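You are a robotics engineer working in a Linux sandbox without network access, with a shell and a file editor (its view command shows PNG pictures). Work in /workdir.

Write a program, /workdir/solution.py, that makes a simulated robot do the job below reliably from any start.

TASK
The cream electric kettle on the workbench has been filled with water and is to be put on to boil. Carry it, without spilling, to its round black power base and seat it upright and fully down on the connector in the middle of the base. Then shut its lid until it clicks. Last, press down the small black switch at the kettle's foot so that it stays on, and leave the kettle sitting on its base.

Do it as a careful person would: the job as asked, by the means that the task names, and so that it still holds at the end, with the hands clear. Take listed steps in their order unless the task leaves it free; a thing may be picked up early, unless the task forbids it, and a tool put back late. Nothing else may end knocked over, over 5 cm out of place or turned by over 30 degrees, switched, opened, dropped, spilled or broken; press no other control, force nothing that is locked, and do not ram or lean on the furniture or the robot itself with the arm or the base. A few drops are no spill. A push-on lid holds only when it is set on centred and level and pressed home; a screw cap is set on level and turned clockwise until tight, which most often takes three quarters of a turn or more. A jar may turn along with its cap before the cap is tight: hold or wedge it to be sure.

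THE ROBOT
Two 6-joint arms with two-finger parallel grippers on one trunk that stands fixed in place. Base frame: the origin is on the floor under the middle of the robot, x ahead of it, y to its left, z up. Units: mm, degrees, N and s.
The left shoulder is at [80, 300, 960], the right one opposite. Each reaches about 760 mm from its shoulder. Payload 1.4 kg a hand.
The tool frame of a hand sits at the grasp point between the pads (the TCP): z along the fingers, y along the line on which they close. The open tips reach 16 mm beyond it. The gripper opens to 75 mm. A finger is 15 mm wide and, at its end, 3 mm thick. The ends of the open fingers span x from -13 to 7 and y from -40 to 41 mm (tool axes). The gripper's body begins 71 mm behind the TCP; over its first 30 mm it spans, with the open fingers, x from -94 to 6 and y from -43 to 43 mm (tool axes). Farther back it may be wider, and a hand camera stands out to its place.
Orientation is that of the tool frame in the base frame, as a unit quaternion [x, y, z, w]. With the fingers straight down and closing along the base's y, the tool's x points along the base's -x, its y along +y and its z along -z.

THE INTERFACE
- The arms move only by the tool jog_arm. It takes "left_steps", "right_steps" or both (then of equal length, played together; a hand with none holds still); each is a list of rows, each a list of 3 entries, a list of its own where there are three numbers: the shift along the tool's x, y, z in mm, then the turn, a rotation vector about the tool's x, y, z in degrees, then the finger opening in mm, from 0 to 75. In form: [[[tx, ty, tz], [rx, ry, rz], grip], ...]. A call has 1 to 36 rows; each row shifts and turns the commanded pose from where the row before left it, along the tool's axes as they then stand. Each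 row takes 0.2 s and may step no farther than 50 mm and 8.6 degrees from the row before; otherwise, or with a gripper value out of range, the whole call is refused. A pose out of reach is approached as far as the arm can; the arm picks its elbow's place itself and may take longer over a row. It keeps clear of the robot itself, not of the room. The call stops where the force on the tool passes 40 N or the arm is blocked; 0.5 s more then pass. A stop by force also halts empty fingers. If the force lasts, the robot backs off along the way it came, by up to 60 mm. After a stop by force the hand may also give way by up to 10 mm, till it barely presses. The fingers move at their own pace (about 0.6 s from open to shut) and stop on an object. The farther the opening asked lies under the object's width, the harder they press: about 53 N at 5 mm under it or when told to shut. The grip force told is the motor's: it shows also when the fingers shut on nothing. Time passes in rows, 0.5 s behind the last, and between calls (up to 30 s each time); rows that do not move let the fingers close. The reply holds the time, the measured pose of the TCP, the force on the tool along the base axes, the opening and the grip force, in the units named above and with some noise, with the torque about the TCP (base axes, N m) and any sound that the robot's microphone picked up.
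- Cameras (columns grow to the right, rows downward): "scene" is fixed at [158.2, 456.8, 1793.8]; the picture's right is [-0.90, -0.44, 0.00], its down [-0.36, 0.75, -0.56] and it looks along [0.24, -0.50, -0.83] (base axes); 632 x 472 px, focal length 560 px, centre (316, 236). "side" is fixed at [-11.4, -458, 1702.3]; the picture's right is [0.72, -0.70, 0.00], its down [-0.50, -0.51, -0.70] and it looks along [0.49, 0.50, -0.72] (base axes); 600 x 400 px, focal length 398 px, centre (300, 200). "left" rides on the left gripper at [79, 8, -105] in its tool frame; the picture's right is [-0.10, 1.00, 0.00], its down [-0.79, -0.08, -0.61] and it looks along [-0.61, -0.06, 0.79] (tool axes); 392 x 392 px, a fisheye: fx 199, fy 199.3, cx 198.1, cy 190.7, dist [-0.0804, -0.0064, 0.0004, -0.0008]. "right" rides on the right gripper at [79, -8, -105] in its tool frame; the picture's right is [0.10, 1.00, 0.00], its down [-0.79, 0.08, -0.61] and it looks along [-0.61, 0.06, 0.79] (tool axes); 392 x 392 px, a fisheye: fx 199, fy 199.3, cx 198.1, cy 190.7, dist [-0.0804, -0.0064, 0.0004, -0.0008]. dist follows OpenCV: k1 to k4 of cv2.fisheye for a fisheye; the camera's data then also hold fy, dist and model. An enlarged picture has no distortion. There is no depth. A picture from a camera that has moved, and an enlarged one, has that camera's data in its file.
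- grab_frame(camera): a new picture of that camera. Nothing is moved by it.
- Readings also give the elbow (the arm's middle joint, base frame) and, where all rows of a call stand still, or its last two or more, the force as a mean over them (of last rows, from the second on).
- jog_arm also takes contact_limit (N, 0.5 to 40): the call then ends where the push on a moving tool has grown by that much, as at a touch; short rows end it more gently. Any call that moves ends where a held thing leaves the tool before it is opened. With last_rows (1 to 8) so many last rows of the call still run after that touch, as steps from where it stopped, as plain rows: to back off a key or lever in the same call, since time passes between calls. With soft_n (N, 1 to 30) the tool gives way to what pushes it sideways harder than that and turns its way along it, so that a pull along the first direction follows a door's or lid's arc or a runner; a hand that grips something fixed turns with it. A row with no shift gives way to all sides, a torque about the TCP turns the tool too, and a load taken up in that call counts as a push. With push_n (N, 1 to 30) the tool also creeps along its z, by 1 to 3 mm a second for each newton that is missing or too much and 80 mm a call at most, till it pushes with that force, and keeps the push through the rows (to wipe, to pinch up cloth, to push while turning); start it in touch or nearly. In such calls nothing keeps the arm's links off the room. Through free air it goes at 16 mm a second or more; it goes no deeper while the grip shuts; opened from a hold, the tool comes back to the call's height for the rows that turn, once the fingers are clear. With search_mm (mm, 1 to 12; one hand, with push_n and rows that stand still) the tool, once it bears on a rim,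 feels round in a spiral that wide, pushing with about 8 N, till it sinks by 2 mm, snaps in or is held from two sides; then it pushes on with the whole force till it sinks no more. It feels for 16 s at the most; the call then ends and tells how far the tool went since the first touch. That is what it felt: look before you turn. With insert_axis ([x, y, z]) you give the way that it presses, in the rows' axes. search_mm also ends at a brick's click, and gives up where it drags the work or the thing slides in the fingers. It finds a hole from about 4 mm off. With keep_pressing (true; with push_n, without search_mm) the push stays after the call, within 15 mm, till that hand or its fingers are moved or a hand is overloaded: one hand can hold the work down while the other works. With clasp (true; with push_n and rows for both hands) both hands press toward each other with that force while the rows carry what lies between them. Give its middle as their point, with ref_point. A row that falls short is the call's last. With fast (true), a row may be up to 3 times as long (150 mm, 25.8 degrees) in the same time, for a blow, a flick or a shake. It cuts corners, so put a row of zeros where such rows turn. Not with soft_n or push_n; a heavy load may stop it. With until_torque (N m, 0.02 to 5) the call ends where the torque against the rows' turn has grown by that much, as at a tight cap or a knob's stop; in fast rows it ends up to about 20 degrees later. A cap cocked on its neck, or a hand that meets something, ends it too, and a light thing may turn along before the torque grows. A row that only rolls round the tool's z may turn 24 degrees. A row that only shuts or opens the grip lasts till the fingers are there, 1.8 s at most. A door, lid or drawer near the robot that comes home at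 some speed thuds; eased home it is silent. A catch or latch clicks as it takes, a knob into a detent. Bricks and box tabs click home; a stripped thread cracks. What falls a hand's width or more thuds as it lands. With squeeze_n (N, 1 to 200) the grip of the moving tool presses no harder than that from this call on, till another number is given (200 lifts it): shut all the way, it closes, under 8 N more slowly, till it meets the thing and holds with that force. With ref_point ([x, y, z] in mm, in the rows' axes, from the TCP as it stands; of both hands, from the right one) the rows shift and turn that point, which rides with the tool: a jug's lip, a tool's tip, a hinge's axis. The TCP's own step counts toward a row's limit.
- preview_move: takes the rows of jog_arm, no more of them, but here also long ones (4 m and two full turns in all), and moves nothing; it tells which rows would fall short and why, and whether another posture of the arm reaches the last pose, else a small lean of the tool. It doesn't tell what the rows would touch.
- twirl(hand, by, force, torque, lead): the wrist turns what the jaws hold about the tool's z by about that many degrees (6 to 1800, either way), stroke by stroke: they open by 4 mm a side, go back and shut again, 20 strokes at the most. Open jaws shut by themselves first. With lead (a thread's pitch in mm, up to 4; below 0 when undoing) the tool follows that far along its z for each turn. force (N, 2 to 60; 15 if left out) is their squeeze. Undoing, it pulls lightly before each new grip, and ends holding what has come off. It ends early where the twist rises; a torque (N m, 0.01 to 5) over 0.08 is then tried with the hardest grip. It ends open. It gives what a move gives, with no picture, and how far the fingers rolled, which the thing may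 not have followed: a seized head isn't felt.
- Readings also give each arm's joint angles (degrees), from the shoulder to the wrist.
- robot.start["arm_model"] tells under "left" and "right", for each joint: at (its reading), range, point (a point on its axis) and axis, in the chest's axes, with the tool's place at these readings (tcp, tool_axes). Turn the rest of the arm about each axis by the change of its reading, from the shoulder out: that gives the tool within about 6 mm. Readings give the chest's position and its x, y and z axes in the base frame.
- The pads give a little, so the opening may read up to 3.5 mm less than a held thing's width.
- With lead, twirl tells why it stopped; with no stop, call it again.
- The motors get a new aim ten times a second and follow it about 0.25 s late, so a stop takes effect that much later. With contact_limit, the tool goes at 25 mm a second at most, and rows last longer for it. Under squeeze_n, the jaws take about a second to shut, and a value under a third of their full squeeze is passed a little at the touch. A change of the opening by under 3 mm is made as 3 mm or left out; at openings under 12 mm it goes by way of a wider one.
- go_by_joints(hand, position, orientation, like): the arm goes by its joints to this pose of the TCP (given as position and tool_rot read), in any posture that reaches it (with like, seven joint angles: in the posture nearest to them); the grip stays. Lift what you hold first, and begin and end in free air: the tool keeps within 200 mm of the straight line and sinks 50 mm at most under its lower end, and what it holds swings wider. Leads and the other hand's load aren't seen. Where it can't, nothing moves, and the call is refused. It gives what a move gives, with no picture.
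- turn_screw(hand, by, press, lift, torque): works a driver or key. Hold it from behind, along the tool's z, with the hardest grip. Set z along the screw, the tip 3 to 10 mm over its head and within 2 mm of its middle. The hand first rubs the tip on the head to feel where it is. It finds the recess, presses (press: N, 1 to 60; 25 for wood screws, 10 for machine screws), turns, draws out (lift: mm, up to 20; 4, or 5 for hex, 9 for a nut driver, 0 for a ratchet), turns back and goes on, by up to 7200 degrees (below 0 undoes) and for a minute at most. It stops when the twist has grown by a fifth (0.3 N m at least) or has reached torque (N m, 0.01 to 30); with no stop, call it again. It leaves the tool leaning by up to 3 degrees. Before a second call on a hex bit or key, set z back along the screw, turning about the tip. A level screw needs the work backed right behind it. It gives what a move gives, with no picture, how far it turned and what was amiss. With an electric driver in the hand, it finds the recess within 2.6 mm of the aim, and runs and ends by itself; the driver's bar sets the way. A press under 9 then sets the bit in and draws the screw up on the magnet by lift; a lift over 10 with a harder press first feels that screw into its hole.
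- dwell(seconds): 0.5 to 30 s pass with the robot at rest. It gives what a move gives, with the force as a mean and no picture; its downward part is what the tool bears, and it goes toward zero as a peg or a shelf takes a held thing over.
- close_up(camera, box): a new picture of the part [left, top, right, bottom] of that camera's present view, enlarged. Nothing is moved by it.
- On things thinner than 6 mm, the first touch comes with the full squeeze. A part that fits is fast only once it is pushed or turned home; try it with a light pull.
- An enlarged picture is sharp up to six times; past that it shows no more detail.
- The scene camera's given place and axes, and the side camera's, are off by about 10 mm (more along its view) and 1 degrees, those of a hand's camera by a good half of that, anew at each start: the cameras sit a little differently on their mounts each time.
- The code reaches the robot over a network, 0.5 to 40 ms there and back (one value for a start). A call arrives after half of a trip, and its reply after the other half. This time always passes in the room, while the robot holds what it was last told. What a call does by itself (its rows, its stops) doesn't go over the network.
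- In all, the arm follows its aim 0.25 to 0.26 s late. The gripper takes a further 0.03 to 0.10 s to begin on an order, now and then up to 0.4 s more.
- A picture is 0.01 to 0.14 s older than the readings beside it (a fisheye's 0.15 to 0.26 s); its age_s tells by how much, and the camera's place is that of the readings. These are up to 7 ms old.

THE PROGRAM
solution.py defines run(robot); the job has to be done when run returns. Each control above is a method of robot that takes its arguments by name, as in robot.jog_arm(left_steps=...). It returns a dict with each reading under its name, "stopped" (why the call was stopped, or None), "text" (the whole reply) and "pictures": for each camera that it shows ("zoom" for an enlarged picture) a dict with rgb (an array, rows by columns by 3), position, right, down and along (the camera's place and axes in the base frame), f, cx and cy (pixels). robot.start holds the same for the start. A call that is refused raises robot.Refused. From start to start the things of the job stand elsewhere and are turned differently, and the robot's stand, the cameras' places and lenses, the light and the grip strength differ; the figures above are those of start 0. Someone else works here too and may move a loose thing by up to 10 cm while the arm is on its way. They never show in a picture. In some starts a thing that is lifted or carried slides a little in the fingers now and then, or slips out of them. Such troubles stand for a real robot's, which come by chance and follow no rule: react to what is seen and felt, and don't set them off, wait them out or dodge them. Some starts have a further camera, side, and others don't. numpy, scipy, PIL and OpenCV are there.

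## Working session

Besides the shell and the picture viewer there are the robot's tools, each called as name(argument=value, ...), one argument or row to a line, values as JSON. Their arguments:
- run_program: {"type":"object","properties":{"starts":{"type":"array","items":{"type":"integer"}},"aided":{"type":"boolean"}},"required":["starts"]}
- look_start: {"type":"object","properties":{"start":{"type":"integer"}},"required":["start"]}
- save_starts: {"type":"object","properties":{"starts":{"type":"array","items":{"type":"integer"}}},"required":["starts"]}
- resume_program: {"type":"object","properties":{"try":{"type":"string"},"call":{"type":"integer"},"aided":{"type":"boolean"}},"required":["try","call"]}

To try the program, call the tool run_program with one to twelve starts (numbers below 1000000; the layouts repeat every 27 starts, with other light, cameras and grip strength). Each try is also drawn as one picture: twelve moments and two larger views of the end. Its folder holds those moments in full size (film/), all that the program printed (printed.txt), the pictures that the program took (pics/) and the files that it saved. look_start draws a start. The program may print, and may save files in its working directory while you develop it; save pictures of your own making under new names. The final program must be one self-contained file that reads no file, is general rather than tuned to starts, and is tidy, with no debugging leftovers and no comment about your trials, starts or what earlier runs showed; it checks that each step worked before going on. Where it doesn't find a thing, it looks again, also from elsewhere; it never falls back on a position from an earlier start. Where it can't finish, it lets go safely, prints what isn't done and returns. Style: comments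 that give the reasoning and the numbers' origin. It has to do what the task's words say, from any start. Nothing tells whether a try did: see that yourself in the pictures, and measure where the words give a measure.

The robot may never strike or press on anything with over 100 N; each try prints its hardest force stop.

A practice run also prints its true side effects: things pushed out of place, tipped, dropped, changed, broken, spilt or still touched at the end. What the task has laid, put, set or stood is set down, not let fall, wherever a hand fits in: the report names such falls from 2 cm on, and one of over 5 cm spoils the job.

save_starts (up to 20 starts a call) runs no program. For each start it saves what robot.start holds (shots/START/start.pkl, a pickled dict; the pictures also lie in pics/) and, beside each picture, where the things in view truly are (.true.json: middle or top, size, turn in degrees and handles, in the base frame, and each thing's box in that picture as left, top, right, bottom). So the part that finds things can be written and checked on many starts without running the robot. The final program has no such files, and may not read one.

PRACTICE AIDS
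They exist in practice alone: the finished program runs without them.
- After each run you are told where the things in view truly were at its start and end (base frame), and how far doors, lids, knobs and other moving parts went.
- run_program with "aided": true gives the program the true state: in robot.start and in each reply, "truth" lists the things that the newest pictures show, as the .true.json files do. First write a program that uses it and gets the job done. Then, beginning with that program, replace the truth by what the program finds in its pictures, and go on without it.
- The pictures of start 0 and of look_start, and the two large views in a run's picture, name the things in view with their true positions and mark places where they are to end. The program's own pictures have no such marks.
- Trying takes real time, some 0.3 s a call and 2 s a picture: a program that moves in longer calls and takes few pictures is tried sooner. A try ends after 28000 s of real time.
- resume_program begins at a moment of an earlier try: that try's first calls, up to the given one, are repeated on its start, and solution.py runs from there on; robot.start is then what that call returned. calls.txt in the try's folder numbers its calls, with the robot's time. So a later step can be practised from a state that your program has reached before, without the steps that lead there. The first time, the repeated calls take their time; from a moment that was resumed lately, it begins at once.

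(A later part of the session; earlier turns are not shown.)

run_program(
  starts=[1,10,12,18,3],
  aided=true,
)

```text
start 1: the program ran to its end; ended at 321 s after 318 calls; force stops 0; side effects: none; picture: runs/016_start1/film.png
truly, at the start (base frame, mm): kettle middle [567.0, -5.0, 951.0], turned 178.0 degrees; kettle base top [597.0, -229.0, 870.0], turned 3.0 degrees; kettle lid middle [545.0, -5.0, 1110.0], turned to 81.9 degrees (shut 0.0, open 82.0); kettle switch middle [546.0, 92.0, 875.0], turned to -0.0 degrees (shut 0.0, open 14.0); plastic sheet middle [482.0, 268.0, 854.0], turned -88.0 degrees; blister mould middle [477.0, 413.0, 857.0], turned -88.0 degrees; kettle base middle [597.0, -229.0, 865.0], turned -177.0 degrees; vacuum former power switch middle [627.0, 364.0, 895.0], turned to -12.0 degrees (shut -12.0, open 12.0); vacuum former vacuum key middle [633.0, 214.0, 895.0], slid to -0.0 (shut 0.0, open 3.0); tea drawer middle [590.0, -338.0, 718.0], slid to 0.0 (shut 0.0, open 330.0); radio middle [583.0, -468.0, 949.0], turned -88.0 degrees; scenery drawer middle [569.0, 192.0, 718.0], slid to 0.0 (shut 0.0, open 330.0); radio volume knob middle [533.0, -522.0, 909.0], turned to 0.0 degrees (shut 0.0, open 270.0); filament spool middle [480.0, 579.0, 886.0], turned 122.0 degrees; radio tuning knob middle [535.0, -569.0, 909.0], turned to 0.0 degrees (shut 0.0, open 270.0); vacuum former middle [742.0, 278.0, 899.0], turned -88.0 degrees
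truly, at the end (base frame, mm): kettle middle [585.0, -227.0, 967.0], turned 140.0 degrees; kettle base top [609.0, -250.0, 870.0], turned 1.0 degrees; kettle lid middle [606.0, -246.0, 1068.0], turned to -0.0 degrees (shut 0.0, open 82.0); kettle switch middle [629.0, -139.0, 882.0], turned to 14.0 degrees (shut 0.0, open 14.0); plastic sheet middle [482.0, 268.0, 854.0], turned -88.0 degrees; blister mould middle [477.0, 413.0, 857.0], turned -88.0 degrees; radio middle [583.0, -470.0, 949.0], turned -88.0 degrees; vacuum former power switch middle [627.0, 364.0, 895.0], turned to -12.0 degrees (shut -12.0, open 12.0); vacuum former vacuum key middle [633.0, 214.0, 895.0], slid to -0.0 (shut 0.0, open 3.0); radio volume knob middle [533.0, -524.0, 909.0], turned to 0.0 degrees (shut 0.0, open 270.0); kettle base middle [609.0, -250.0, 865.0], turned -179.0 degrees; filament spool middle [480.0, 579.0, 886.0], turned 122.0 degrees
truly, parts that move: kettle lid turns from 0 (shut) to 82 (open) degrees: 81.9 at the start, -0 to 82 on the way, -0 at the end; kettle switch turns from 0 (shut) to 14 (open) degrees: -0 at the start, -0 to 14 on the way, 14 at the end; vacuum former power switch turns from -12 (shut) to 12 (open) degrees: -12 at the start, -12 to -12 on the way, -12 at the end; vacuum former vacuum key slides from 0 (shut) to 3 (open) mm: -0 at the start, -0 to -0 on the way, -0 at the end; tea drawer slides from 0 (shut) to 330 (open) mm: 0 at the start, 0 to 0 on the way, 0 at the end; scenery drawer slides from 0 (shut) to 330 (open) mm: 0 at the start, 0 to 0 on the way, 0 at the end; radio volume knob turns from 0 (shut) to 270 (open) degrees: 0 at the start, 0 to 0 on the way, 0 at the end; radio tuning knob turns from 0 (shut) to 270 (open) degrees: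 0 at the start, 0 to 0 on the way, 0 at the end
Setback: the kettle is not in the hand as it should be
Setback: the left arm cannot reach [ 340.  380. 1180.]
The kettle sits on its base, shut and switched on.

start 10: the program ran to its end; ended at 150 s after 136 calls; force stops 0; side effects: none; picture: runs/016_start10/film.png
truly, at the start (base frame, mm): kettle middle [622.0, 72.0, 964.0], turned 177.0 degrees; kettle base top [686.0, -153.0, 883.0], turned 11.0 degrees; kettle lid middle [600.0, 73.0, 1122.0], turned to 81.9 degrees (shut 0.0, open 82.0); kettle switch middle [604.0, 170.0, 888.0], turned to -0.0 degrees (shut 0.0, open 14.0); plastic sheet middle [579.0, 312.0, 867.0], turned -87.0 degrees; blister mould middle [571.0, 456.0, 869.0], turned -87.0 degrees; radio volume knob middle [640.0, -478.0, 922.0], turned to 0.0 degrees (shut 0.0, open 270.0); scenery drawer middle [666.0, 236.0, 731.0], slid to 0.0 (shut 0.0, open 330.0); radio middle [688.0, -424.0, 962.0], turned -87.0 degrees; kettle base middle [686.0, -153.0, 878.0], turned -169.0 degrees; radio tuning knob middle [642.0, -525.0, 922.0], turned to 0.0 degrees (shut 0.0, open 270.0); tea drawer middle [694.0, -293.0, 731.0], slid to 0.0 (shut 0.0, open 330.0); vacuum former vacuum key middle [730.0, 259.0, 908.0], slid to -0.0 (shut 0.0, open 3.0); filament spool middle [573.0, 622.0, 899.0], turned 123.0 degrees; vacuum former middle [838.0, 325.0, 912.0], turned -87.0 degrees; battery charger volts knob middle [837.0, -334.0, 944.0], turned to 0.0 degrees (shut 0.0, open 270.0)
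truly, at the end (base frame, mm): kettle middle [657.0, -139.0, 980.0], turned 150.0 degrees; kettle lid middle [681.0, -154.0, 1081.0], turned to -0.0 degrees (shut 0.0, open 82.0); kettle switch middle [685.0, -45.0, 895.0], turned to 14.0 degrees (shut 0.0, open 14.0); plastic sheet middle [579.0, 312.0, 867.0], turned -87.0 degrees
truly, parts that move: kettle lid turns from 0 (shut) to 82 (open) degrees: 81.9 at the start, -0 to 81.9 on the way, -0 at the end; kettle switch turns from 0 (shut) to 14 (open) degrees: -0 at the start, -0 to 14 on the way, 14 at the end; radio volume knob turns from 0 (shut) to 270 (open) degrees: 0 at the start, 0 to 0 on the way, 0 at the end; scenery drawer slides from 0 (shut) to 330 (open) mm: 0 at the start, 0 to 0 on the way, 0 at the end; radio tuning knob turns from 0 (shut) to 270 (open) degrees: 0 at the start, 0 to 0 on the way, 0 at the end; tea drawer slides from 0 (shut) to 330 (open) mm: 0 at the start, 0 to 0 on the way, 0 at the end; vacuum former vacuum key slides from 0 (shut) to 3 (open) mm: -0 at the start, -0 to -0 on the way, -0 at the end; battery charger volts knob turns from 0 (shut) to 270 (open) degrees: 0 at the start, 0 to 0 on the way, 0 at the end
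The kettle sits on its base, shut and switched on.

start 12: the program ran to its end; ended at 227 s after 208 calls; force stops 0; side effects: none; picture: runs/016_start12/film.png
truly, at the start (base frame, mm): kettle middle [462.0, 53.0, 963.0], turned -30.0 degrees; kettle base top [591.0, -224.0, 882.0], turned -9.0 degrees; kettle lid middle [481.0, 43.0, 1121.0], turned to 81.9 degrees (shut 0.0, open 82.0); kettle switch middle [434.0, -42.0, 887.0], turned to -0.0 degrees (shut 0.0, open 14.0); plastic sheet middle [454.0, 262.0, 866.0], turned -88.0 degrees; blister mould middle [449.0, 407.0, 869.0], turned -88.0 degrees; kettle base middle [591.0, -224.0, 877.0], turned 171.0 degrees; vacuum former power switch middle [599.0, 357.0, 907.0], turned to -12.0 degrees (shut -12.0, open 12.0); tea drawer middle [558.0, -345.0, 730.0], slid to 0.0 (shut 0.0, open 330.0); vacuum former vacuum key middle [605.0, 207.0, 907.0], slid to -0.0 (shut 0.0, open 3.0); radio middle [550.0, -475.0, 961.0], turned -88.0 degrees; scenery drawer middle [540.0, 185.0, 730.0], slid to 0.0 (shut 0.0, open 330.0); radio volume knob middle [501.0, -529.0, 921.0], turned to 0.0 degrees (shut 0.0, open 270.0); filament spool middle [454.0, 572.0, 898.0], turned 122.0 degrees; radio tuning knob middle [502.0, -576.0, 921.0], turned to 0.0 degrees (shut 0.0, open 270.0); vacuum former middle [714.0, 270.0, 911.0], turned -88.0 degrees
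truly, at the end (base frame, mm): kettle middle [558.0, -227.0, 979.0], turned -176.0 degrees; kettle base top [591.0, -224.0, 882.0], turned -9.0 degrees; kettle lid middle [586.0, -226.0, 1080.0], turned to -0.0 degrees (shut 0.0, open 82.0); kettle switch middle [528.0, -134.0, 894.0], turned to 14.0 degrees (shut 0.0, open 14.0); plastic sheet middle [454.0, 262.0, 866.0], turned -88.0 degrees; blister mould middle [449.0, 407.0, 869.0], turned -88.0 degrees; radio middle [550.0, -475.0, 961.0], turned -88.0 degrees; vacuum former power switch middle [599.0, 357.0, 907.0], turned to -12.0 degrees (shut -12.0, open 12.0); vacuum former vacuum key middle [605.0, 207.0, 907.0], slid to -0.0 (shut 0.0, open 3.0); radio volume knob middle [501.0, -529.0, 921.0], turned to 0.0 degrees (shut 0.0, open 270.0); kettle base middle [591.0, -224.0, 877.0], turned 171.0 degrees; radio tuning knob middle [502.0, -576.0, 921.0], turned to 0.0 degrees (shut 0.0, open 270.0); filament spool middle [454.0, 572.0, 898.0], turned 122.0 degrees; vacuum former lid middle [726.0, 271.0, 977.0], turned to -0.0 degrees (shut 0.0, open 100.0)
truly, parts that move: kettle lid turns from 0 (shut) to 82 (open) degrees: 81.9 at the start, -0 to 81.9 on the way, -0 at the end; kettle switch turns from 0 (shut) to 14 (open) degrees: -0 at the start, -0 to 14 on the way, 14 at the end; vacuum former power switch turns from -12 (shut) to 12 (open) degrees: -12 at the start, -12 to -12 on the way, -12 at the end; tea drawer slides from 0 (shut) to 330 (open) mm: 0 at the start, 0 to 0 on the way, 0 at the end; vacuum former vacuum key slides from 0 (shut) to 3 (open) mm: -0 at the start, -0 to -0 on the way, -0 at the end; scenery drawer slides from 0 (shut) to 330 (open) mm: 0 at the start, 0 to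 0 on the way, 0 at the end; radio volume knob turns from 0 (shut) to 270 (open) degrees: 0 at the start, 0 to 0 on the way, 0 at the end; radio tuning knob turns from 0 (shut) to 270 (open) degrees: 0 at the start, 0 to 0 on the way, 0 at the end
Setback: the left arm cannot reach [ 340.  380. 1180.]
The kettle sits on its base, shut and switched on.

start 18: the program ran to its end; ended at 154 s after 139 calls; force stops 0; side effects: none; picture: runs/016_start18/film.png
truly, at the start (base frame, mm): kettle middle [487.0, 19.0, 948.0], turned -143.0 degrees; kettle base top [500.0, -245.0, 867.0], turned -100.0 degrees; kettle lid middle [470.0, 5.0, 1106.0], turned to 81.9 degrees (shut 0.0, open 82.0); kettle switch middle [410.0, 81.0, 872.0], turned to -0.0 degrees (shut 0.0, open 14.0); plastic sheet middle [511.0, 232.0, 851.0], turned -97.0 degrees; blister mould middle [528.0, 376.0, 853.0], turned -97.0 degrees; kettle base middle [500.0, -245.0, 862.0], turned 80.0 degrees; vacuum former power switch middle [669.0, 304.0, 892.0], turned to -12.0 degrees (shut -12.0, open 12.0); radio middle [492.0, -511.0, 946.0], turned -97.0 degrees; tea drawer middle [520.0, -383.0, 715.0], slid to 0.0 (shut 0.0, open 330.0); radio volume knob middle [435.0, -556.0, 906.0], turned to 0.0 degrees (shut 0.0, open 270.0); filament spool middle [558.0, 539.0, 883.0], turned 113.0 degrees; scenery drawer middle [584.0, 143.0, 715.0], slid to 0.0 (shut 0.0, open 330.0); radio tuning knob middle [429.0, -603.0, 906.0], turned to 0.0 degrees (shut 0.0, open 270.0); battery charger volts knob middle [655.0, -448.0, 928.0], turned to 0.0 degrees (shut 0.0, open 270.0); vacuum former middle [769.0, 201.0, 896.0], turned -97.0 degrees
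truly, at the end (base frame, mm): kettle middle [466.0, -246.0, 964.0], turned -175.0 degrees; kettle base top [500.0, -245.0, 867.0], turned -100.0 degrees; kettle lid middle [494.0, -244.0, 1065.0], turned to -0.0 degrees (shut 0.0, open 82.0); kettle switch middle [435.0, -153.0, 879.0], turned to 14.0 degrees (shut 0.0, open 14.0); kettle base middle [500.0, -245.0, 862.0], turned 80.0 degrees; plastic sheet middle [511.0, 232.0, 851.0], turned -97.0 degrees; radio middle [492.0, -511.0, 946.0], turned -97.0 degrees; blister mould middle [528.0, 376.0, 853.0], turned -97.0 degrees
truly, parts that move: kettle lid turns from 0 (shut) to 82 (open) degrees: 81.9 at the start, -0 to 81.9 on the way, -0 at the end; kettle switch turns from 0 (shut) to 14 (open) degrees: -0 at the start, -0 to 14 on the way, 14 at the end; vacuum former power switch turns from -12 (shut) to 12 (open) degrees: -12 at the start, -12 to -12 on the way, -12 at the end; tea drawer slides from 0 (shut) to 330 (open) mm: 0 at the start, 0 to 0 on the way, 0 at the end; radio volume knob turns from 0 (shut) to 270 (open) degrees: 0 at the start, 0 to 0 on the way, 0 at the end; scenery drawer slides from 0 (shut) to 330 (open) mm: 0 at the start, 0 to 0 on the way, 0 at the end; radio tuning knob turns from 0 (shut) to 270 (open) degrees: 0 at the start, 0 to 0 on the way, 0 at the end; battery charger volts knob turns from 0 (shut) to 270 (open) degrees: 0 at the start, 0 to 0 on the way, 0 at the end
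The kettle sits on its base, shut and switched on.

start 3: the program ran to its end; ended at 161 s after 143 calls; force stops 0; side effects: none; picture: runs/016_start3/film.png
truly, at the start (base frame, mm): kettle middle [559.0, 81.0, 950.0], turned -98.0 degrees; kettle base top [678.0, -136.0, 868.0], turned 93.0 degrees; kettle lid middle [557.0, 60.0, 1108.0], turned to 81.9 degrees (shut 0.0, open 82.0); kettle switch middle [461.0, 71.0, 874.0], turned to -0.0 degrees (shut 0.0, open 14.0); plastic sheet middle [547.0, 327.0, 853.0], turned -87.0 degrees; blister mould middle [538.0, 472.0, 855.0], turned -87.0 degrees; radio volume knob middle [612.0, -463.0, 907.0], turned to 0.0 degrees (shut 0.0, open 270.0); radio middle [660.0, -408.0, 948.0], turned -87.0 degrees; scenery drawer middle [634.0, 252.0, 716.0], slid to 0.0 (shut 0.0, open 330.0); radio tuning knob middle [614.0, -509.0, 907.0], turned to 0.0 degrees (shut 0.0, open 270.0); tea drawer middle [665.0, -277.0, 716.0], slid to 0.0 (shut 0.0, open 330.0); kettle base middle [678.0, -136.0, 863.0], turned -87.0 degrees; filament spool middle [539.0, 637.0, 884.0], turned 123.0 degrees; vacuum former middle [806.0, 342.0, 898.0], turned -87.0 degrees; battery charger volts knob middle [809.0, -317.0, 930.0], turned to 0.0 degrees (shut 0.0, open 270.0); vacuum former lid middle [819.0, 342.0, 964.0], turned to -0.0 degrees (shut 0.0, open 100.0)
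truly, at the end (base frame, mm): kettle middle [646.0, -139.0, 966.0], turned -175.0 degrees; kettle base top [678.0, -136.0, 868.0], turned 93.0 degrees; kettle lid middle [674.0, -137.0, 1066.0], turned to -0.0 degrees (shut 0.0, open 82.0); kettle switch middle [614.0, -46.0, 880.0], turned to 14.0 degrees (shut 0.0, open 14.0); plastic sheet middle [547.0, 327.0, 853.0], turned -87.0 degrees
truly, parts that move: kettle lid turns from 0 (shut) to 82 (open) degrees: 81.9 at the start, -0 to 81.9 on the way, -0 at the end; kettle switch turns from 0 (shut) to 14 (open) degrees: -0 at the start, -0 to 14 on the way, 14 at the end; radio volume knob turns from 0 (shut) to 270 (open) degrees: 0 at the start, 0 to 0 on the way, 0 at the end; scenery drawer slides from 0 (shut) to 330 (open) mm: 0 at the start, 0 to 0 on the way, 0 at the end; radio tuning knob turns from 0 (shut) to 270 (open) degrees: 0 at the start, 0 to 0 on the way, 0 at the end; tea drawer slides from 0 (shut) to 330 (open) mm: 0 at the start, 0 to 0 on the way, 0 at the end; battery charger volts knob turns from 0 (shut) to 270 (open) degrees: 0 at the start, 0 to 0 on the way, 0 at the end; vacuum former lid turns from 0 (shut) to 100 (open) degrees: -0 at the start, -0 to -0 on the way, -0 at the end
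The kettle sits on its base, shut and switched on.
```

```bash
cd /workdir && cat > lv.sh <<'E'
#!/bin/bash
# lv.sh run from to
sed -e 's/ tr \[[^]]*\]//' -e 's/  */ /g' -e 's/\[ /[/g' -e 's/\. / /g' -e 's/\.\]/]/g' -e 's/ \]/]/g' -e 's/TRUE K-B//' -e 's/ m \[[^]]*\]//' -e 's/yaw //g' runs/$1/debug.txt | grep -v -e '^ angle' -e '^ route' | awk -v a=${2:-1} -v b=${3:-9999} 'NR>=a&&NR<=b{print NR,$0}' | cut -c1-250
E
chmod +x lv.sh; ./lv.sh 016_start1 9 110
```

```text
9  L1 1.1s le:.59/.55 ri:.58/.62 sc:.65/.67 si:.62/.53 K-B [-0.1 223.1 -1.9] 178 ax [-0 0] B [602 -229 856] l [-3 3 7] [-1.2 -0.7 4] |  [0.8 222.7 0.5] 178 ax [-0.1 0.1] B [597 -229 853] lid 81.9 sw -0.0
10 PLAN takes [11.8 -1 -1 15.4] puts [[28.0, -175.0], [-1.0, -175.0], [-1.0, -175.0], [18.0, 150.0]] -> 15.4 right B [602 -229 872] 150
11   28.2 l p [352 84 1100] e [0.4 1.2 -6.7] [0.7 0.9 0.5] W 0 F 2.0 gap 74.9/0 |  [0.8 222.7 0.5] 178 ax [-0.1 0.1] B [597 -229 853] lid 81.9 sw -0.0
12   32.0 r p [444 -137 1039] e [0.1 -0 -5.9] [0.1 0.3 -0.3] W 0 F 1.5 gap 52.1/0 |  [0.8 222.7 0.5] 178 ax [-0.1 0.1] B [597 -229 853] lid 81.9 sw -0.0
13  L2 0.8s le:.60 ri:.52 sc:.60 si:.59 K-B [-1.5 223.1 -1.9] 178 ax [-0 -0] B [602 -229 856] l [-2 1 9] [-0.5 -0.9 4.3] |  [0.8 222.7 0.5] 178 ax [-0.1 0.1] B [597 -229 853] lid 81.9 sw -0.0
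14   36.4 r p [477 -64 978] e [2.7 0.2 -2.6] [-1.1 0.6 0.4] W 0 F 1.8 gap 52.1/0 |  [0.8 222.7 0.5] 178 ax [-0.1 0.1] B [597 -229 853] lid 81.9 sw -0.0
15  L3 0.7s le:.59 ri:.58 sc:.61 si:.59 K-B [-1.4 222.9 -1.9] 178 ax [-0 -0] B [602 -229 856] l [-2 1 9] [-0.5 -0.9 4.3] |  [0.8 222.7 0.5] 178 ax [-0.1 0.1] B [597 -229 853] lid 81.9 sw -0.0
16   39.0 r p [475 -51 970] e [0.3 -0.7 0.5] [0.3 0.1 -0.2] W 0 F 2.5 gap 52.1/0 |  [0.8 222.7 0.5] 178 ax [-0.1 0.1] B [597 -229 853] lid 81.9 sw -0.0
17  L4 0.7s le:.59 ri:.56 sc:.61 si:.59 K-B [-1.3 222.7 -1.9] 178 ax [-0 -0] B [602 -229 856] l [-2 1 9] [-0.5 -0.9 4.3] |  [0.8 222.7 0.5] 178 ax [-0.1 0.1] B [597 -229 853] lid 81.9 sw -0.0
18   41.0 r p [478 -39 971] e [2.5 0.7 2.2] [0.3 -0.4 -0.2] W 0 F -0.3 gap 52.1/0 |  [0.8 222.7 0.5] 178 ax [-0.1 0.1] B [597 -229 853] lid 81.9 sw -0.0
19   42.0 r p [472 -41 964] e [-2.9 -0.9 -4.8] [-0.2 0.7 0.4] W 0 F 0.8 gap 52.1/0 |  [0.8 222.7 0.5] 178 ax [-0.1 0.1] B [597 -229 853] lid 81.9 sw -0.0
20   42.9 r p [476 -40 969] e [0.4 0.4 0.8] [0.1 -0.3 0.3] W 0 F -2.6 gap 52.1/0 |  [0.8 222.7 0.5] 178 ax [-0.1 0.1] B [597 -229 853] lid 81.9 sw -0.0
21   44.9 r p [477 2 968] e [0.3 0.1 2.6] [0.1 -0.4 -0.1] W 0 F 1.3 gap 52.1/0 |  [0.8 222.7 0.5] 178 ax [-0.1 0.1] B [597 -229 853] lid 81.9 sw -0.0
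22  L5 0.7s le:.55 ri:.60 sc:.61 si:.56 K-B [-1.4 222.8 -1.9] 178 ax [-0 -0] B [602 -229 856] l [-1 1 8] [-0.5 -0.8 4.3] |  [0.8 222.7 0.5] 178 ax [-0.1 0.1] B [597 -229 853] lid 81.9 sw -0.0
23   46.9 r p [477 12 965] e [0.5 0.5 0.6] [0.4 -0.5 0.2] W 0 F 1.1 gap 52.1/0 |  [0.8 222.7 0.5] 178 ax [-0.1 0.1] B [597 -229 853] lid 81.9 sw -0.0
24  L6 0.7s le:.51 ri:.60 sc:.60 si:.56 K-B [-1.3 223.1 -1.9] 178 ax [-0 -0] B [602 -229 856] l [-1 1 8] [-0.5 -0.8 4.3] |  [0.8 222.7 0.5] 178 ax [-0.1 0.1] B [597 -229 853] lid 81.9 sw -0.0
25   48.7 r p [477 12 966] e [0.1 -0.4 0.2] [0 -0 -0] W 0 F 0.4 gap 52.1/0 |  [0.8 222.7 0.5] 178 ax [-0.1 0.1] B [597 -229 853] lid 81.9 sw -0.0
26   50.0 r p [477 12 966] e [0.3 -0.3 0.2] [-0.1 1.1 -0.4] W 0 F 0.5 gap 20.5/54 |  [1.1 222.1 1.2] 178 ax [-0.4 0.2] B [597 -229 853] lid 82.0 sw 0.0
27  L7 0.8s le:.55/- ri:.61/- sc:.60/.58 si:.53/.53 K-B [-0.4 222.6 -2.3] 178 ax [-0.3 -0.2] B [602 -229 856] l [-1 1 8] [-0.6 -0.8 4.3] |  [1.1 222.1 1.2] 178 ax [-0.4 0.2] B [597 -229 853] lid 82.0 sw 0.0
28   53.9 r p [481 12 969] e [3.4 0.5 5.1] [0.6 -2.1 -0.1] W 14 F -12.5 gap 20.5/54 |  [3.3 222.1 2.6] 178 ax [-1.1 0.2] B [597 -229 853] lid 81.9 sw 0.0
29   56.3 r p [480 12 1016] e [1.7 0.4 11.4] [0.6 -3.2 0.7] W 14 F -14.7 gap 21.3/54 |  [-5.2 233.6 29.2] -164 ax [-0.7 12.8] B [597 -229 853] lid 2.9 sw 0.0
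30   57.4 r p [480 12 1009] e [1.9 -0.2 3.9] [0.1 -0.7 -0.4] W 14 F -9.8 gap 21.3/54 |  [-10 229.1 18.1] -165 ax [1.9 13.4] B [597 -229 853] lid 2.9 sw -0.0
31  L8 1.3s le:-/- ri:.47/- sc:-/.62 si:-/.58 K-B [5.2 220.7 37.2] -176 ax [-1.8 4.9] B [602 -228 856] l [-1 1 8] [-0.6 -0.8 4.3] |  [-10 229.1 18.1] -165 ax [1.9 13.4] B [597 -229 853] lid 2.9 sw -0.0
32  L9 1.3s le:-/.56 ri:.48/- sc:-/- si:-/.56 K-B [6.6 224.3 36.5] -174 ax [-1.5 4.6] B [600 -230 856] l [0 2 8] [-0.6 -0.8 4.3] |  [-10 229.1 18.1] -165 ax [1.9 13.4] B [597 -229 853] lid 2.9 sw -0.0
33   61.8 r p [488 -4 1020] e [0.7 -0.7 -4.2] [-0.2 1.1 -0.7] W 14 F -9.3 gap 21.3/55 |  [-13.4 230.7 13.3] -164 ax [4.3 8.9] B [597 -229 853] lid 2.9 sw -0.0
34   64.6 r p [493 -32 1023] e [0.1 1.3 -1.3] [-0 -0.7 0.7] W 14 F -14.9 gap 21.3/53 |  [-14.2 173.9 16] -177 ax [6 10.3] B [597 -229 853] lid 2.9 sw 0.0
35  L10 1.4s le:-/.45 ri:.66/- sc:-/- si:-/.56 K-B [4.9 160.3 37.4] 175 ax [2.5 3.8] B [601 -229 856] l [0 1 8] [-0.6 -0.8 4.3] |  [-14.2 173.9 16] -177 ax [6 10.3] B [597 -229 853] lid 2.9 sw 0.0
36  L11 1.4s le:-/.45 ri:.65/- sc:-/- si:-/.56 K-B [3.8 159.8 37.3] 175 ax [2.7 3.8] B [602 -229 856] l [-0 1 8] [-0.6 -0.8 4.3] |  [-14.2 173.9 16] -177 ax [6 10.3] B [597 -229 853] lid 2.9 sw 0.0
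37   69.2 r p [490 -46 1021] e [0.2 0.7 -3.9] [-0.2 1.2 0.1] W 14 F -10.6 gap 21.3/54 |  [-16.7 173.7 11.1] -177 ax [4.5 6.6] B [597 -229 853] lid 2.9 sw 0.0
38   72.3 r p [485 -81 1026] e [-18.5 21.1 0.8] [0.8 1.7 6.4] W 14 F -15.4 gap 21.3/54 |  [-27.3 161.7 14.6] 178 ax [5.1 2] B [597 -247 853] lid 2.9 sw 0.0
39  L12 1.4s le:-/- ri:.64/- sc:-/- si:-/.47 K-B [-11.2 107.8 34.8] 165 ax [0.9 -2] B [606 -230 856] l [-0 1 8] [-0.6 -0.8 4.3] |  [-27.3 161.7 14.6] 178 ax [5.1 2] B [597 -247 853] lid 2.9 sw 0.0
40  L13 1.4s le:-/- ri:.65/- sc:-/- si:-/.43 K-B [-14.1 108.6 34.9] 165 ax [0.7 -2.1] B [609 -231 856] l [-0 1 8] [-0.6 -0.8 4.3] |  [-27.3 161.7 14.6] 178 ax [5.1 2] B [597 -247 853] lid 2.9 sw 0.0
41  L14 0.2s le:- ri:- sc:- si:.41 K-B [-15.1 110.4 34.8] 165 ax [0.7 -2.1] B [610 -233 856] l [-0 1 8] [-0.6 -0.8 4.3] |  [-27.3 161.7 14.6] 178 ax [5.1 2] B [597 -247 853] lid 2.9 sw 0.0
42  search [(1.5, [610.0, -232.0]), (1.0, [698.0, -208.0]), (1.2, [602.0, -96.0]), (1.1, [594.0, -96.0]), (0.4, [602.0, 304.0])]
43  L15 0.2s le:- ri:- sc:- si:.43 K-B [1.2 113.6 34.8] 165 ax [0.7 -2.1] B [594 -236 856] l [-0 1 8] [-0.6 -0.8 4.3] |  [-27.3 161.7 14.6] 178 ax [5.1 2] B [597 -247 853] lid 2.9 sw 0.0
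44   82.1 r p [512 -147 1050] e [-0.4 6.6 26.1] [-2.3 -7.2 2.7] W 14 F -12.7 gap 21.7/54 |  [-59.5 147.1 21.9] -151 ax [12.7 10.7] B [609 -249 853] lid 2.9 sw 0.0
45  L16 1.5s le:-/- ri:-/- sc:-/- si:-/- K-B [18.9 6 78.9] 143 ax [-7.2 2.1] B [594 -236 856] l [-0 1 8] [-0.6 -0.8 4.3] |  [-59.5 147.1 21.9] -151 ax [12.7 10.7] B [609 -249 853] lid 2.9 sw 0.0
46  L17 1.6s le:-/- ri:-/- sc:-/- si:-/- K-B [18.9 6 78.9] 143 ax [-7.2 2.1] B [594 -236 856] l [-0 1 8] [-0.6 -0.8 4.3] |  [-59.5 147.1 21.9] -151 ax [12.7 10.7] B [609 -249 853] lid 2.9 sw 0.0
47 Setback: the kettle is not in the hand as it should be
48  L18 1.6s le:-/- ri:-/- sc:-/- si:-/- K-B [18.9 6 78.9] 143 ax [-7.2 2.1] B [594 -236 856] l [-0 1 8] [-0.6 -0.8 4.3] |  [-59.5 147.1 21.9] -151 ax [12.7 10.7] B [609 -249 853] lid 2.9 sw 0.0
49  L19 1.5s le:-/- ri:-/- sc:-/- si:-/- K-B [18.9 6 78.9] 143 ax [-7.2 2.1] B [594 -236 856] l [-0 1 8] [-0.6 -0.8 4.3] |  [-59.5 147.1 21.9] -151 ax [12.7 10.7] B [609 -249 853] lid 2.9 sw 0.0
50   90.8 r p [531 -151 1076] e [3.1 0.7 51.8] [0.3 -10.6 0.4] W 14 F -7.0 gap 21.3/54 |  [-79.7 127.1 36.9] -147 ax [22 16.9] B [609 -250 853] lid 2.9 sw -0.0
51   93.0 r p [530 -151 1077] e [1.9 0.8 52.8] [0.1 -12.8 0.6] W 14 F -3.1 gap 21.3/54 |  [-84.9 123.1 38.1] -147 ax [22.5 18.3] B [609 -250 853] lid 2.9 sw -0.0
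52   95.3 r p [528 -151 1075] e [-0 1 51.3] [0.3 -13.6 0.7] W 14 F -1.1 gap 21.3/54 |  [-84.2 123.6 37.5] -147 ax [21.7 18.3] B [609 -250 853] lid 2.9 sw -0.0
53   101.1 r p [514 -16 1079] e [28 -23.5 54.5] [3.3 -16.8 -7.3] W 14 F -3.2 gap 21.3/54 |  [-80.8 245.5 40.8] -125 ax [7.2 30.1] B [609 -250 853] lid 2.9 sw -0.0
54   108.9 r p [493 -3 1069] e [7.1 -10 87.4] [6.7 -24.1 -2.4] W 14 F 2.6 gap 21.3/54 |  [-82.1 269.3 37.6] -121 ax [-1.8 28.5] B [609 -250 853] lid 2.9 sw -0.0
55   109.6 r p [493 -3 1069] e [7.1 -10 87.4] [6.7 -24.1 -2.4] W 14 F 2.7 gap 21.3/53 |  [-82.1 269.3 37.6] -121 ax [-1.8 28.5] B [609 -250 853] lid 2.9 sw -0.0
56   112.8 r p [505 -5 1066] e [18.9 -12.4 83.8] [7 -17.6 -4.7] W 0 F 7.6 gap 21.3/54 |  [-81.6 269.6 36.5] -122 ax [3 27.1] B [609 -250 853] lid 2.9 sw -0.0
57   114.1 r p [499 -4 1001] e [13 -11 19.1] [1.4 -4 -2.5] W 0 F 4.0 gap 52.4/0 |  [-61.2 325.6 0.3] -126 ax [0.1 -0] B [609 -250 853] lid 2.9 sw 0.0
58   116.7 r p [467 -56 987] e [2.8 -2.3 -0.9] [-0.1 -0.1 -0.9] W 0 F -2.6 gap 52.4/0 |  [-61.2 323.4 0.1] -128 ax [0.2 0.2] B [609 -250 853] lid 2.9 sw 0.0
59   119.5 l p [290 198 1161] e [-0.3 -1.9 0.8] [-0.2 -0.2 -0.6] W 0 F -1.8 gap 74.9/0 |  [-61.2 323.4 0.1] -128 ax [0.2 0.2] B [609 -250 853] lid 2.9 sw 0.0
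60   125.7 r p [289 -201 1163] e [-1.3 -0.5 3] [0.5 -0.6 0.3] W 0 F -2.0 gap 52.1/0 |  [-61.2 323.4 0.1] -128 ax [0.2 0.2] B [609 -250 853] lid 2.9 sw 0.0
61  L20 1.7s le:-/.37 ri:-/- sc:-/.36 si:-/- K-B [0.1 230.1 -0] 178 ax [0 0] B [601 -236 856] l [-4 2 10] [0.4 -1.3 4.2] |  [-61.2 323.4 0.1] -128 ax [0.2 0.2] B [609 -250 853] lid 2.9 sw 0.0
62  search [(10.1, [554.0, 72.0]), (10.1, [546.0, 80.0]), (10.1, [554.0, 72.0]), (0.1, [610.0, -240.0])]
63  search [(7.9, [618.0, -248.0]), (7.9, [618.0, -248.0]), (7.7, [602.0, -232.0]), (7.8, [594.0, -256.0]), (7.1, [586.0, -200.0])]
64  L21 1.1s le:.53/.44 ri:-/- sc:.55/.61 si:.48/.54 K-B [-63.3 324.9 -0.2] -127 ax [-0 -0] B [613 -248 854] l [-4 2 11] [0.5 -1.4 4] |  [-61.2 323.4 0.1] -128 ax [0.2 0.2] B [609 -250 853] lid 2.9 sw 0.0
65 PLAN takes [22.5 -1 4.7 -1] puts [[-1.0, -175.0], [-1.0, -175.0], [-1.0, -175.0], [14.0, 140.0]] -> 6.6 left A [550 77 854] 180
66   144.5 r p [343 -139 1084] e [-1.3 1.7 -4.9] [-0.2 0.8 0.2] W 0 F 2.8 gap 52.1/0 |  [-61.2 323.4 0.1] -128 ax [0.2 0.2] B [609 -250 853] lid 2.9 sw 0.0
67   148.6 l p [350 35 1044] e [0.9 0.1 -1.5] [0.5 0.4 0] W 0 F 1.9 gap 52.1/0 |  [-61.2 323.4 0.1] -128 ax [0.2 0.2] B [609 -250 853] lid 2.9 sw 0.0
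68  L22 0.8s le:.59 ri:- sc:.61 si:.55 K-B [-62.6 323.4 -0.2] -127 ax [-0 -0] B [613 -248 854] l [-2 1 10] [-0.2 -1.2 3.3] |  [-61.2 323.4 0.1] -128 ax [0.2 0.2] B [609 -250 853] lid 2.9 sw 0.0
69   152.2 l p [428 14 984] e [1.5 1.2 3] [-0.5 -0.6 0.2] W 0 F 1.1 gap 52.1/0 |  [-61.2 323.4 0.1] -128 ax [0.2 0.2] B [609 -250 853] lid 2.9 sw 0.0
70  L23 0.8s le:.56 ri:- sc:.57 si:.55 K-B [-62.5 322.9 -0.2] -127 ax [-0 -0] B [613 -248 854] l [-3 -1 9] [0.2 -1.1 3.5] |  [-61.2 323.4 0.1] -128 ax [0.2 0.2] B [609 -250 853] lid 2.9 sw 0.0
71   154.7 l p [439 4 970] e [0.5 0.6 0.4] [0.2 -0.1 -0.1] W 0 F 1.2 gap 52.1/0 |  [-61.2 323.4 0.1] -128 ax [0.2 0.2] B [609 -250 853] lid 2.9 sw 0.0
72  L24 0.8s le:.54 ri:- sc:.57 si:.53 K-B [-62.8 322.4 -0.2] -127 ax [-0 -0] B [613 -248 854] l [-2 0 9] [0 -1.1 3.3] |  [-61.2 323.4 0.1] -128 ax [0.2 0.2] B [609 -250 853] lid 2.9 sw 0.0
73   156.9 l p [447 -3 969] e [0.2 0.7 0] [-0.2 0.1 0.1] W 0 F 0.6 gap 52.1/0 |  [-61.2 323.4 0.1] -128 ax [0.2 0.2] B [609 -250 853] lid 2.9 sw 0.0
74   158.8 l p [480 -28 966] e [-0.3 0 0] [0.2 -0.2 0.1] W 0 F 1.0 gap 52.1/0 |  [-61.2 323.4 0.1] -128 ax [0.2 0.2] B [609 -250 853] lid 2.9 sw 0.0
75  L25 0.8s le:.62 ri:- sc:.57 si:.50 K-B [-62.5 322.6 -0.2] -127 ax [-0 -0] B [613 -248 854] l [-2 -0 9] [-0.2 -0.8 3.7] |  [-61.2 323.4 0.1] -128 ax [0.2 0.2] B [609 -250 853] lid 2.9 sw 0.0
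76   160.9 l p [488 -35 967] e [-0.2 -0.6 1.6] [-0.2 -0.1 -0.3] W 0 F 1.0 gap 52.1/0 |  [-61.2 323.4 0.1] -128 ax [0.2 0.2] B [609 -250 853] lid 2.9 sw 0.0
77   161.9 l p [490 -33 965] e [1.4 1.1 -0.1] [-0.2 0.1 0.2] W 0 F 1.2 gap 52.1/0 |  [-61.2 323.4 0.1] -128 ax [0.2 0.2] B [609 -250 853] lid 2.9 sw 0.0
78  L26 0.8s le:.62 ri:- sc:.55 si:.49 K-B [-62.2 322.8 -0.2] -127 ax [-0 -0] B [613 -248 854] l [-3 -3 8] [-0.1 -0.7 3.9] |  [-61.2 323.4 0.1] -128 ax [0.2 0.2] B [609 -250 853] lid 2.9 sw 0.0
79   163.7 l p [488 -36 965] e [-0.5 -0.5 0.2] [0 -0.2 -0.1] W 0 F 1.2 gap 52.1/0 |  [-61.2 323.4 0.1] -128 ax [0.2 0.2] B [609 -250 853] lid 2.9 sw 0.0
80   165.1 l p [488 -35 965] e [0.2 0.4 0.2] [-0.1 -0 0.3] W 0 F 1.0 gap 20.9/53 |  [-61.2 323.6 0.2] -128 ax [0.2 -0.1] B [609 -250 853] lid 2.9 sw 0.0
81  L27 1.0s le:.54/.51 ri:-/- sc:.59/.63 si:.53/.54 K-B [-63.8 324.8 -1.3] -127 ax [-0.1 -0.6] B [614 -249 854] l [-4 -1 6] [-0.3 -0.9 4.1] |  [-61.2 323.6 0.2] -128 ax [0.2 -0.1] B [609 -250 853] lid 2.9 sw 0.0
82   169.1 l p [490 -33 968] e [1.5 0.6 5] [-0.3 -1 0.1] W 14 F -11.6 gap 20.9/54 |  [-60.2 324.2 1] -128 ax [-0.2 -0.4] B [609 -250 853] lid 2.9 sw 0.0
83   171.4 l p [490 -33 1008] e [1.4 -0.8 4.1] [-0.2 -1.2 -0.1] W 14 F -17.0 gap 20.9/55 |  [-60.2 321.4 38.6] -128 ax [-0.2 0.2] B [609 -250 853] lid 2.9 sw 0.0
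84  L28 1.0s le:.54/.50 ri:-/- sc:.56/.62 si:.52/.54 K-B [-63.2 322.4 37.2] -128 ax [-0.3 -0.2] B [615 -249 855] l [-5 -3 0] [-0.2 0.2 4.1] |  [-60.2 321.4 38.6] -128 ax [-0.2 0.2] B [609 -250 853] lid 2.9 sw 0.0
85   176.0 l p [445 7 1002] e [-1.8 0.7 -1.3] [0.4 0.3 0] W 14 F -14.4 gap 20.9/54 |  [-63 324.6 37.7] -155 ax [0.8 -0.2] B [609 -250 853] lid 2.9 sw 0.0
86  L29 1.1s le:.55/.49 ri:-/- sc:.57/.62 si:.57/.53 K-B [-65.1 325.6 35] -154 ax [0.6 -0.6] B [614 -249 855] l [-4 -3 -1] [-0.2 0.6 4.1] |  [-63 324.6 37.7] -155 ax [0.8 -0.2] B [609 -250 853] lid 2.9 sw 0.0
87   180.3 l p [428 52 1002] e [0.2 -0.2 -1.3] [-0 0.2 0.2] W 14 F -13.0 gap 20.9/54 |  [-62.2 325.5 39] -176 ax [0.9 0.2] B [609 -250 853] lid 2.9 sw 0.0
88  L30 1.0s le:.54/.64 ri:-/- sc:.56/.63 si:.52/.53 K-B [-63.7 325.9 35.2] -175 ax [0.6 -0.1] B [614 -249 855] l [-3 -6 -1] [-0.6 0.8 4.1] |  [-62.2 325.5 39] -176 ax [0.9 0.2] B [609 -250 853] lid 2.9 sw 0.0
89   183.1 l p [426 61 1005] e [0.9 1 1.5] [-0 -0.6 -0.1] W 14 F -13.8 gap 20.5/53 |  [-60.1 330.2 39.1] 179 ax [-0.6 -0.5] B [609 -250 853] lid 2.9 sw 0.0
90  L31 1.1s le:.51/.63 ri:-/- sc:.58/.62 si:.51/.52 K-B [-62.1 330.7 36] 180 ax [-0.8 -0.6] B [614 -250 855] l [-3 -5 -1] [-0.5 1 3.8] |  [-60.1 330.2 39.1] 179 ax [-0.6 -0.5] B [609 -250 853] lid 2.9 sw 0.0
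91   187.8 l p [428 58 969] e [1.1 -0 1.2] [-0.1 -0.1 0.4] W 14 F -9.8 gap 20.5/54 |  [-59.8 329.9 1.1] -180 ax [0.1 0.3] B [609 -250 853] lid 2.9 sw 0.0
92   190.7 l p [427 59 965] e [-0.2 0.7 -2.6] [0.4 1.3 0.5] W 0 F -0.1 gap 20.5/54 |  [-60.1 329.9 0.2] 180 ax [0.1 0] B [609 -250 853] lid 2.9 sw 0.0
93   192.1 l p [428 59 967] e [1.1 0.5 -0.5] [0.1 0.2 0.6] W 0 F 1.2 gap 52.4/0 |  [-60.1 329.9 0.2] 180 ax [0.1 0] B [609 -250 853] lid 2.9 sw 0.0
94   194.6 l p [427 120 971] e [0.9 -0.4 0.2] [0.1 -0.1 0.2] W 0 F -2.6 gap 52.4/0 |  [-60.1 329.9 0.2] 180 ax [0.1 0] B [609 -250 853] lid 2.9 sw 0.0
95  L32 1.0s le:.54/- ri:-/- sc:.60/.62 si:.53/.53 K-B [-61.8 330 -3.6] -179 ax [0 -0.1] B [614 -250 855] l [-1 -5 2] [-1.3 1.3 4.5] |  [-60.1 329.9 0.2] 180 ax [0.1 0] B [609 -250 853] lid 2.9 sw 0.0
96 PLAN takes [3.6 -1 -1 18.3] puts [[-1.0, -175.0], [-1.0, -175.0], [-1.0, -175.0], [12.0, 140.0]] -> 12.4 right B [614 -250 871] 140
97   201.7 l p [299 143 1104] e [-3.5 1.6 -2.5] [0.7 0.5 -0.3] W 0 F 3.7 gap 52.4/0 |  [-60.1 329.9 0.2] 180 ax [0.1 0] B [609 -250 853] lid 2.9 sw 0.0
98   204.8 r p [403 -57 1045] e [3.9 0.2 2.2] [0.1 -1.1 -0.2] W 0 F 1.3 gap 52.1/0 |  [-60.1 329.9 0.2] 180 ax [0.1 0] B [609 -250 853] lid 2.9 sw 0.0
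99  L33 0.8s le:.65 ri:- sc:.60 si:.55 K-B [-61.8 329.7 -3.6] -179 ax [0 -0.1] B [614 -250 855] l [3 -6 8] [-1.4 0.2 3.9] |  [-60.1 329.9 0.2] 180 ax [0.1 0] B [609 -250 853] lid 2.9 sw 0.0
100   208.3 r p [425 15 976] e [-3.7 -0.7 -1.3] [-0.1 0.6 0.6] W 0 F 1.4 gap 52.1/0 |  [-60.1 329.9 0.2] 180 ax [0.1 0] B [609 -250 853] lid 2.9 sw 0.0
101  L34 0.9s le:.64 ri:.39 sc:.60 si:.55 K-B [-61.3 329.2 -3.6] -179 ax [0 -0.1] B [614 -250 855] l [3 -6 8] [-1.4 0.2 3.9] |  [-60.1 329.9 0.2] 180 ax [0.1 0] B [609 -250 853] lid 2.9 sw 0.0
102   211.6 r p [429 30 968] e [0.8 -0.1 0.9] [0.2 -0.1 -0.4] W 0 F 1.9 gap 52.1/0 |  [-60.1 329.9 0.2] 180 ax [0.1 0] B [609 -250 853] lid 2.9 sw 0.0
103  L35 0.7s le:.63 ri:.50 sc:.60 si:.55 K-B [-61.5 329 -3.5] -179 ax [0 -0.1] B [614 -250 855] l [3 -6 8] [-1.4 0.2 3.9] |  [-60.1 329.9 0.2] 180 ax [0.1 0] B [609 -250 853] lid 2.9 sw 0.0
104   213.4 r p [425 38 961] e [-3.2 -1.7 -4.9] [-0.6 1.5 0.1] W 0 F -0.1 gap 52.1/0 |  [-60.1 329.9 0.2] 180 ax [0.1 0] B [609 -250 853] lid 2.9 sw 0.0
105   214.3 r p [427 40 964] e [-0.9 0.2 -2] [-0.2 0.4 -0.1] W 0 F -0.9 gap 52.1/0 |  [-60.1 329.9 0.2] 180 ax [0.1 0] B [609 -250 853] lid 2.9 sw 0.0
106   216.3 r p [427 83 966] e [-0.1 1.1 2.4] [0.3 -0.7 0] W 0 F 1.0 gap 52.1/0 |  [-60.1 329.9 0.2] 180 ax [0.1 0] B [609 -250 853] lid 2.9 sw 0.0
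107  L36 0.7s le:.55 ri:.53 sc:.58 si:.53 K-B [-62.1 329.1 -3.5] -179 ax [0 -0.1] B [614 -250 855] l [3 -6 8] [-1.4 0.2 3.9] |  [-60.1 329.9 0.2] 180 ax [0.1 0] B [609 -250 853] lid 2.9 sw 0.0
108   218.3 r p [426 92 964] e [-1.3 -0.4 1.2] [-0.1 0.1 0.4] W 0 F 1.6 gap 52.1/0 |  [-60.1 329.9 0.2] 180 ax [0.1 0] B [609 -250 853] lid 2.9 sw 0.0
109   219.2 r p [427 92 961] e [0.2 -0.1 -1.9] [0.2 0.3 -0.1] W 0 F 1.8 gap 52.1/0 |  [-60.1 329.9 0.2] 180 ax [0.1 0] B [609 -250 853] lid 2.9 sw 0.0
110  L37 0.7s le:.54 ri:.49 sc:.59 si:.52 K-B [-62 329.2 -3.5] -179 ax [0 -0.1] B [614 -250 855] l [4 -6 8] [-1.4 0.2 3.9] |  [-60.1 329.9 0.2] 180 ax [0.1 0] B [609 -250 853] lid 2.9 sw 0.0
```

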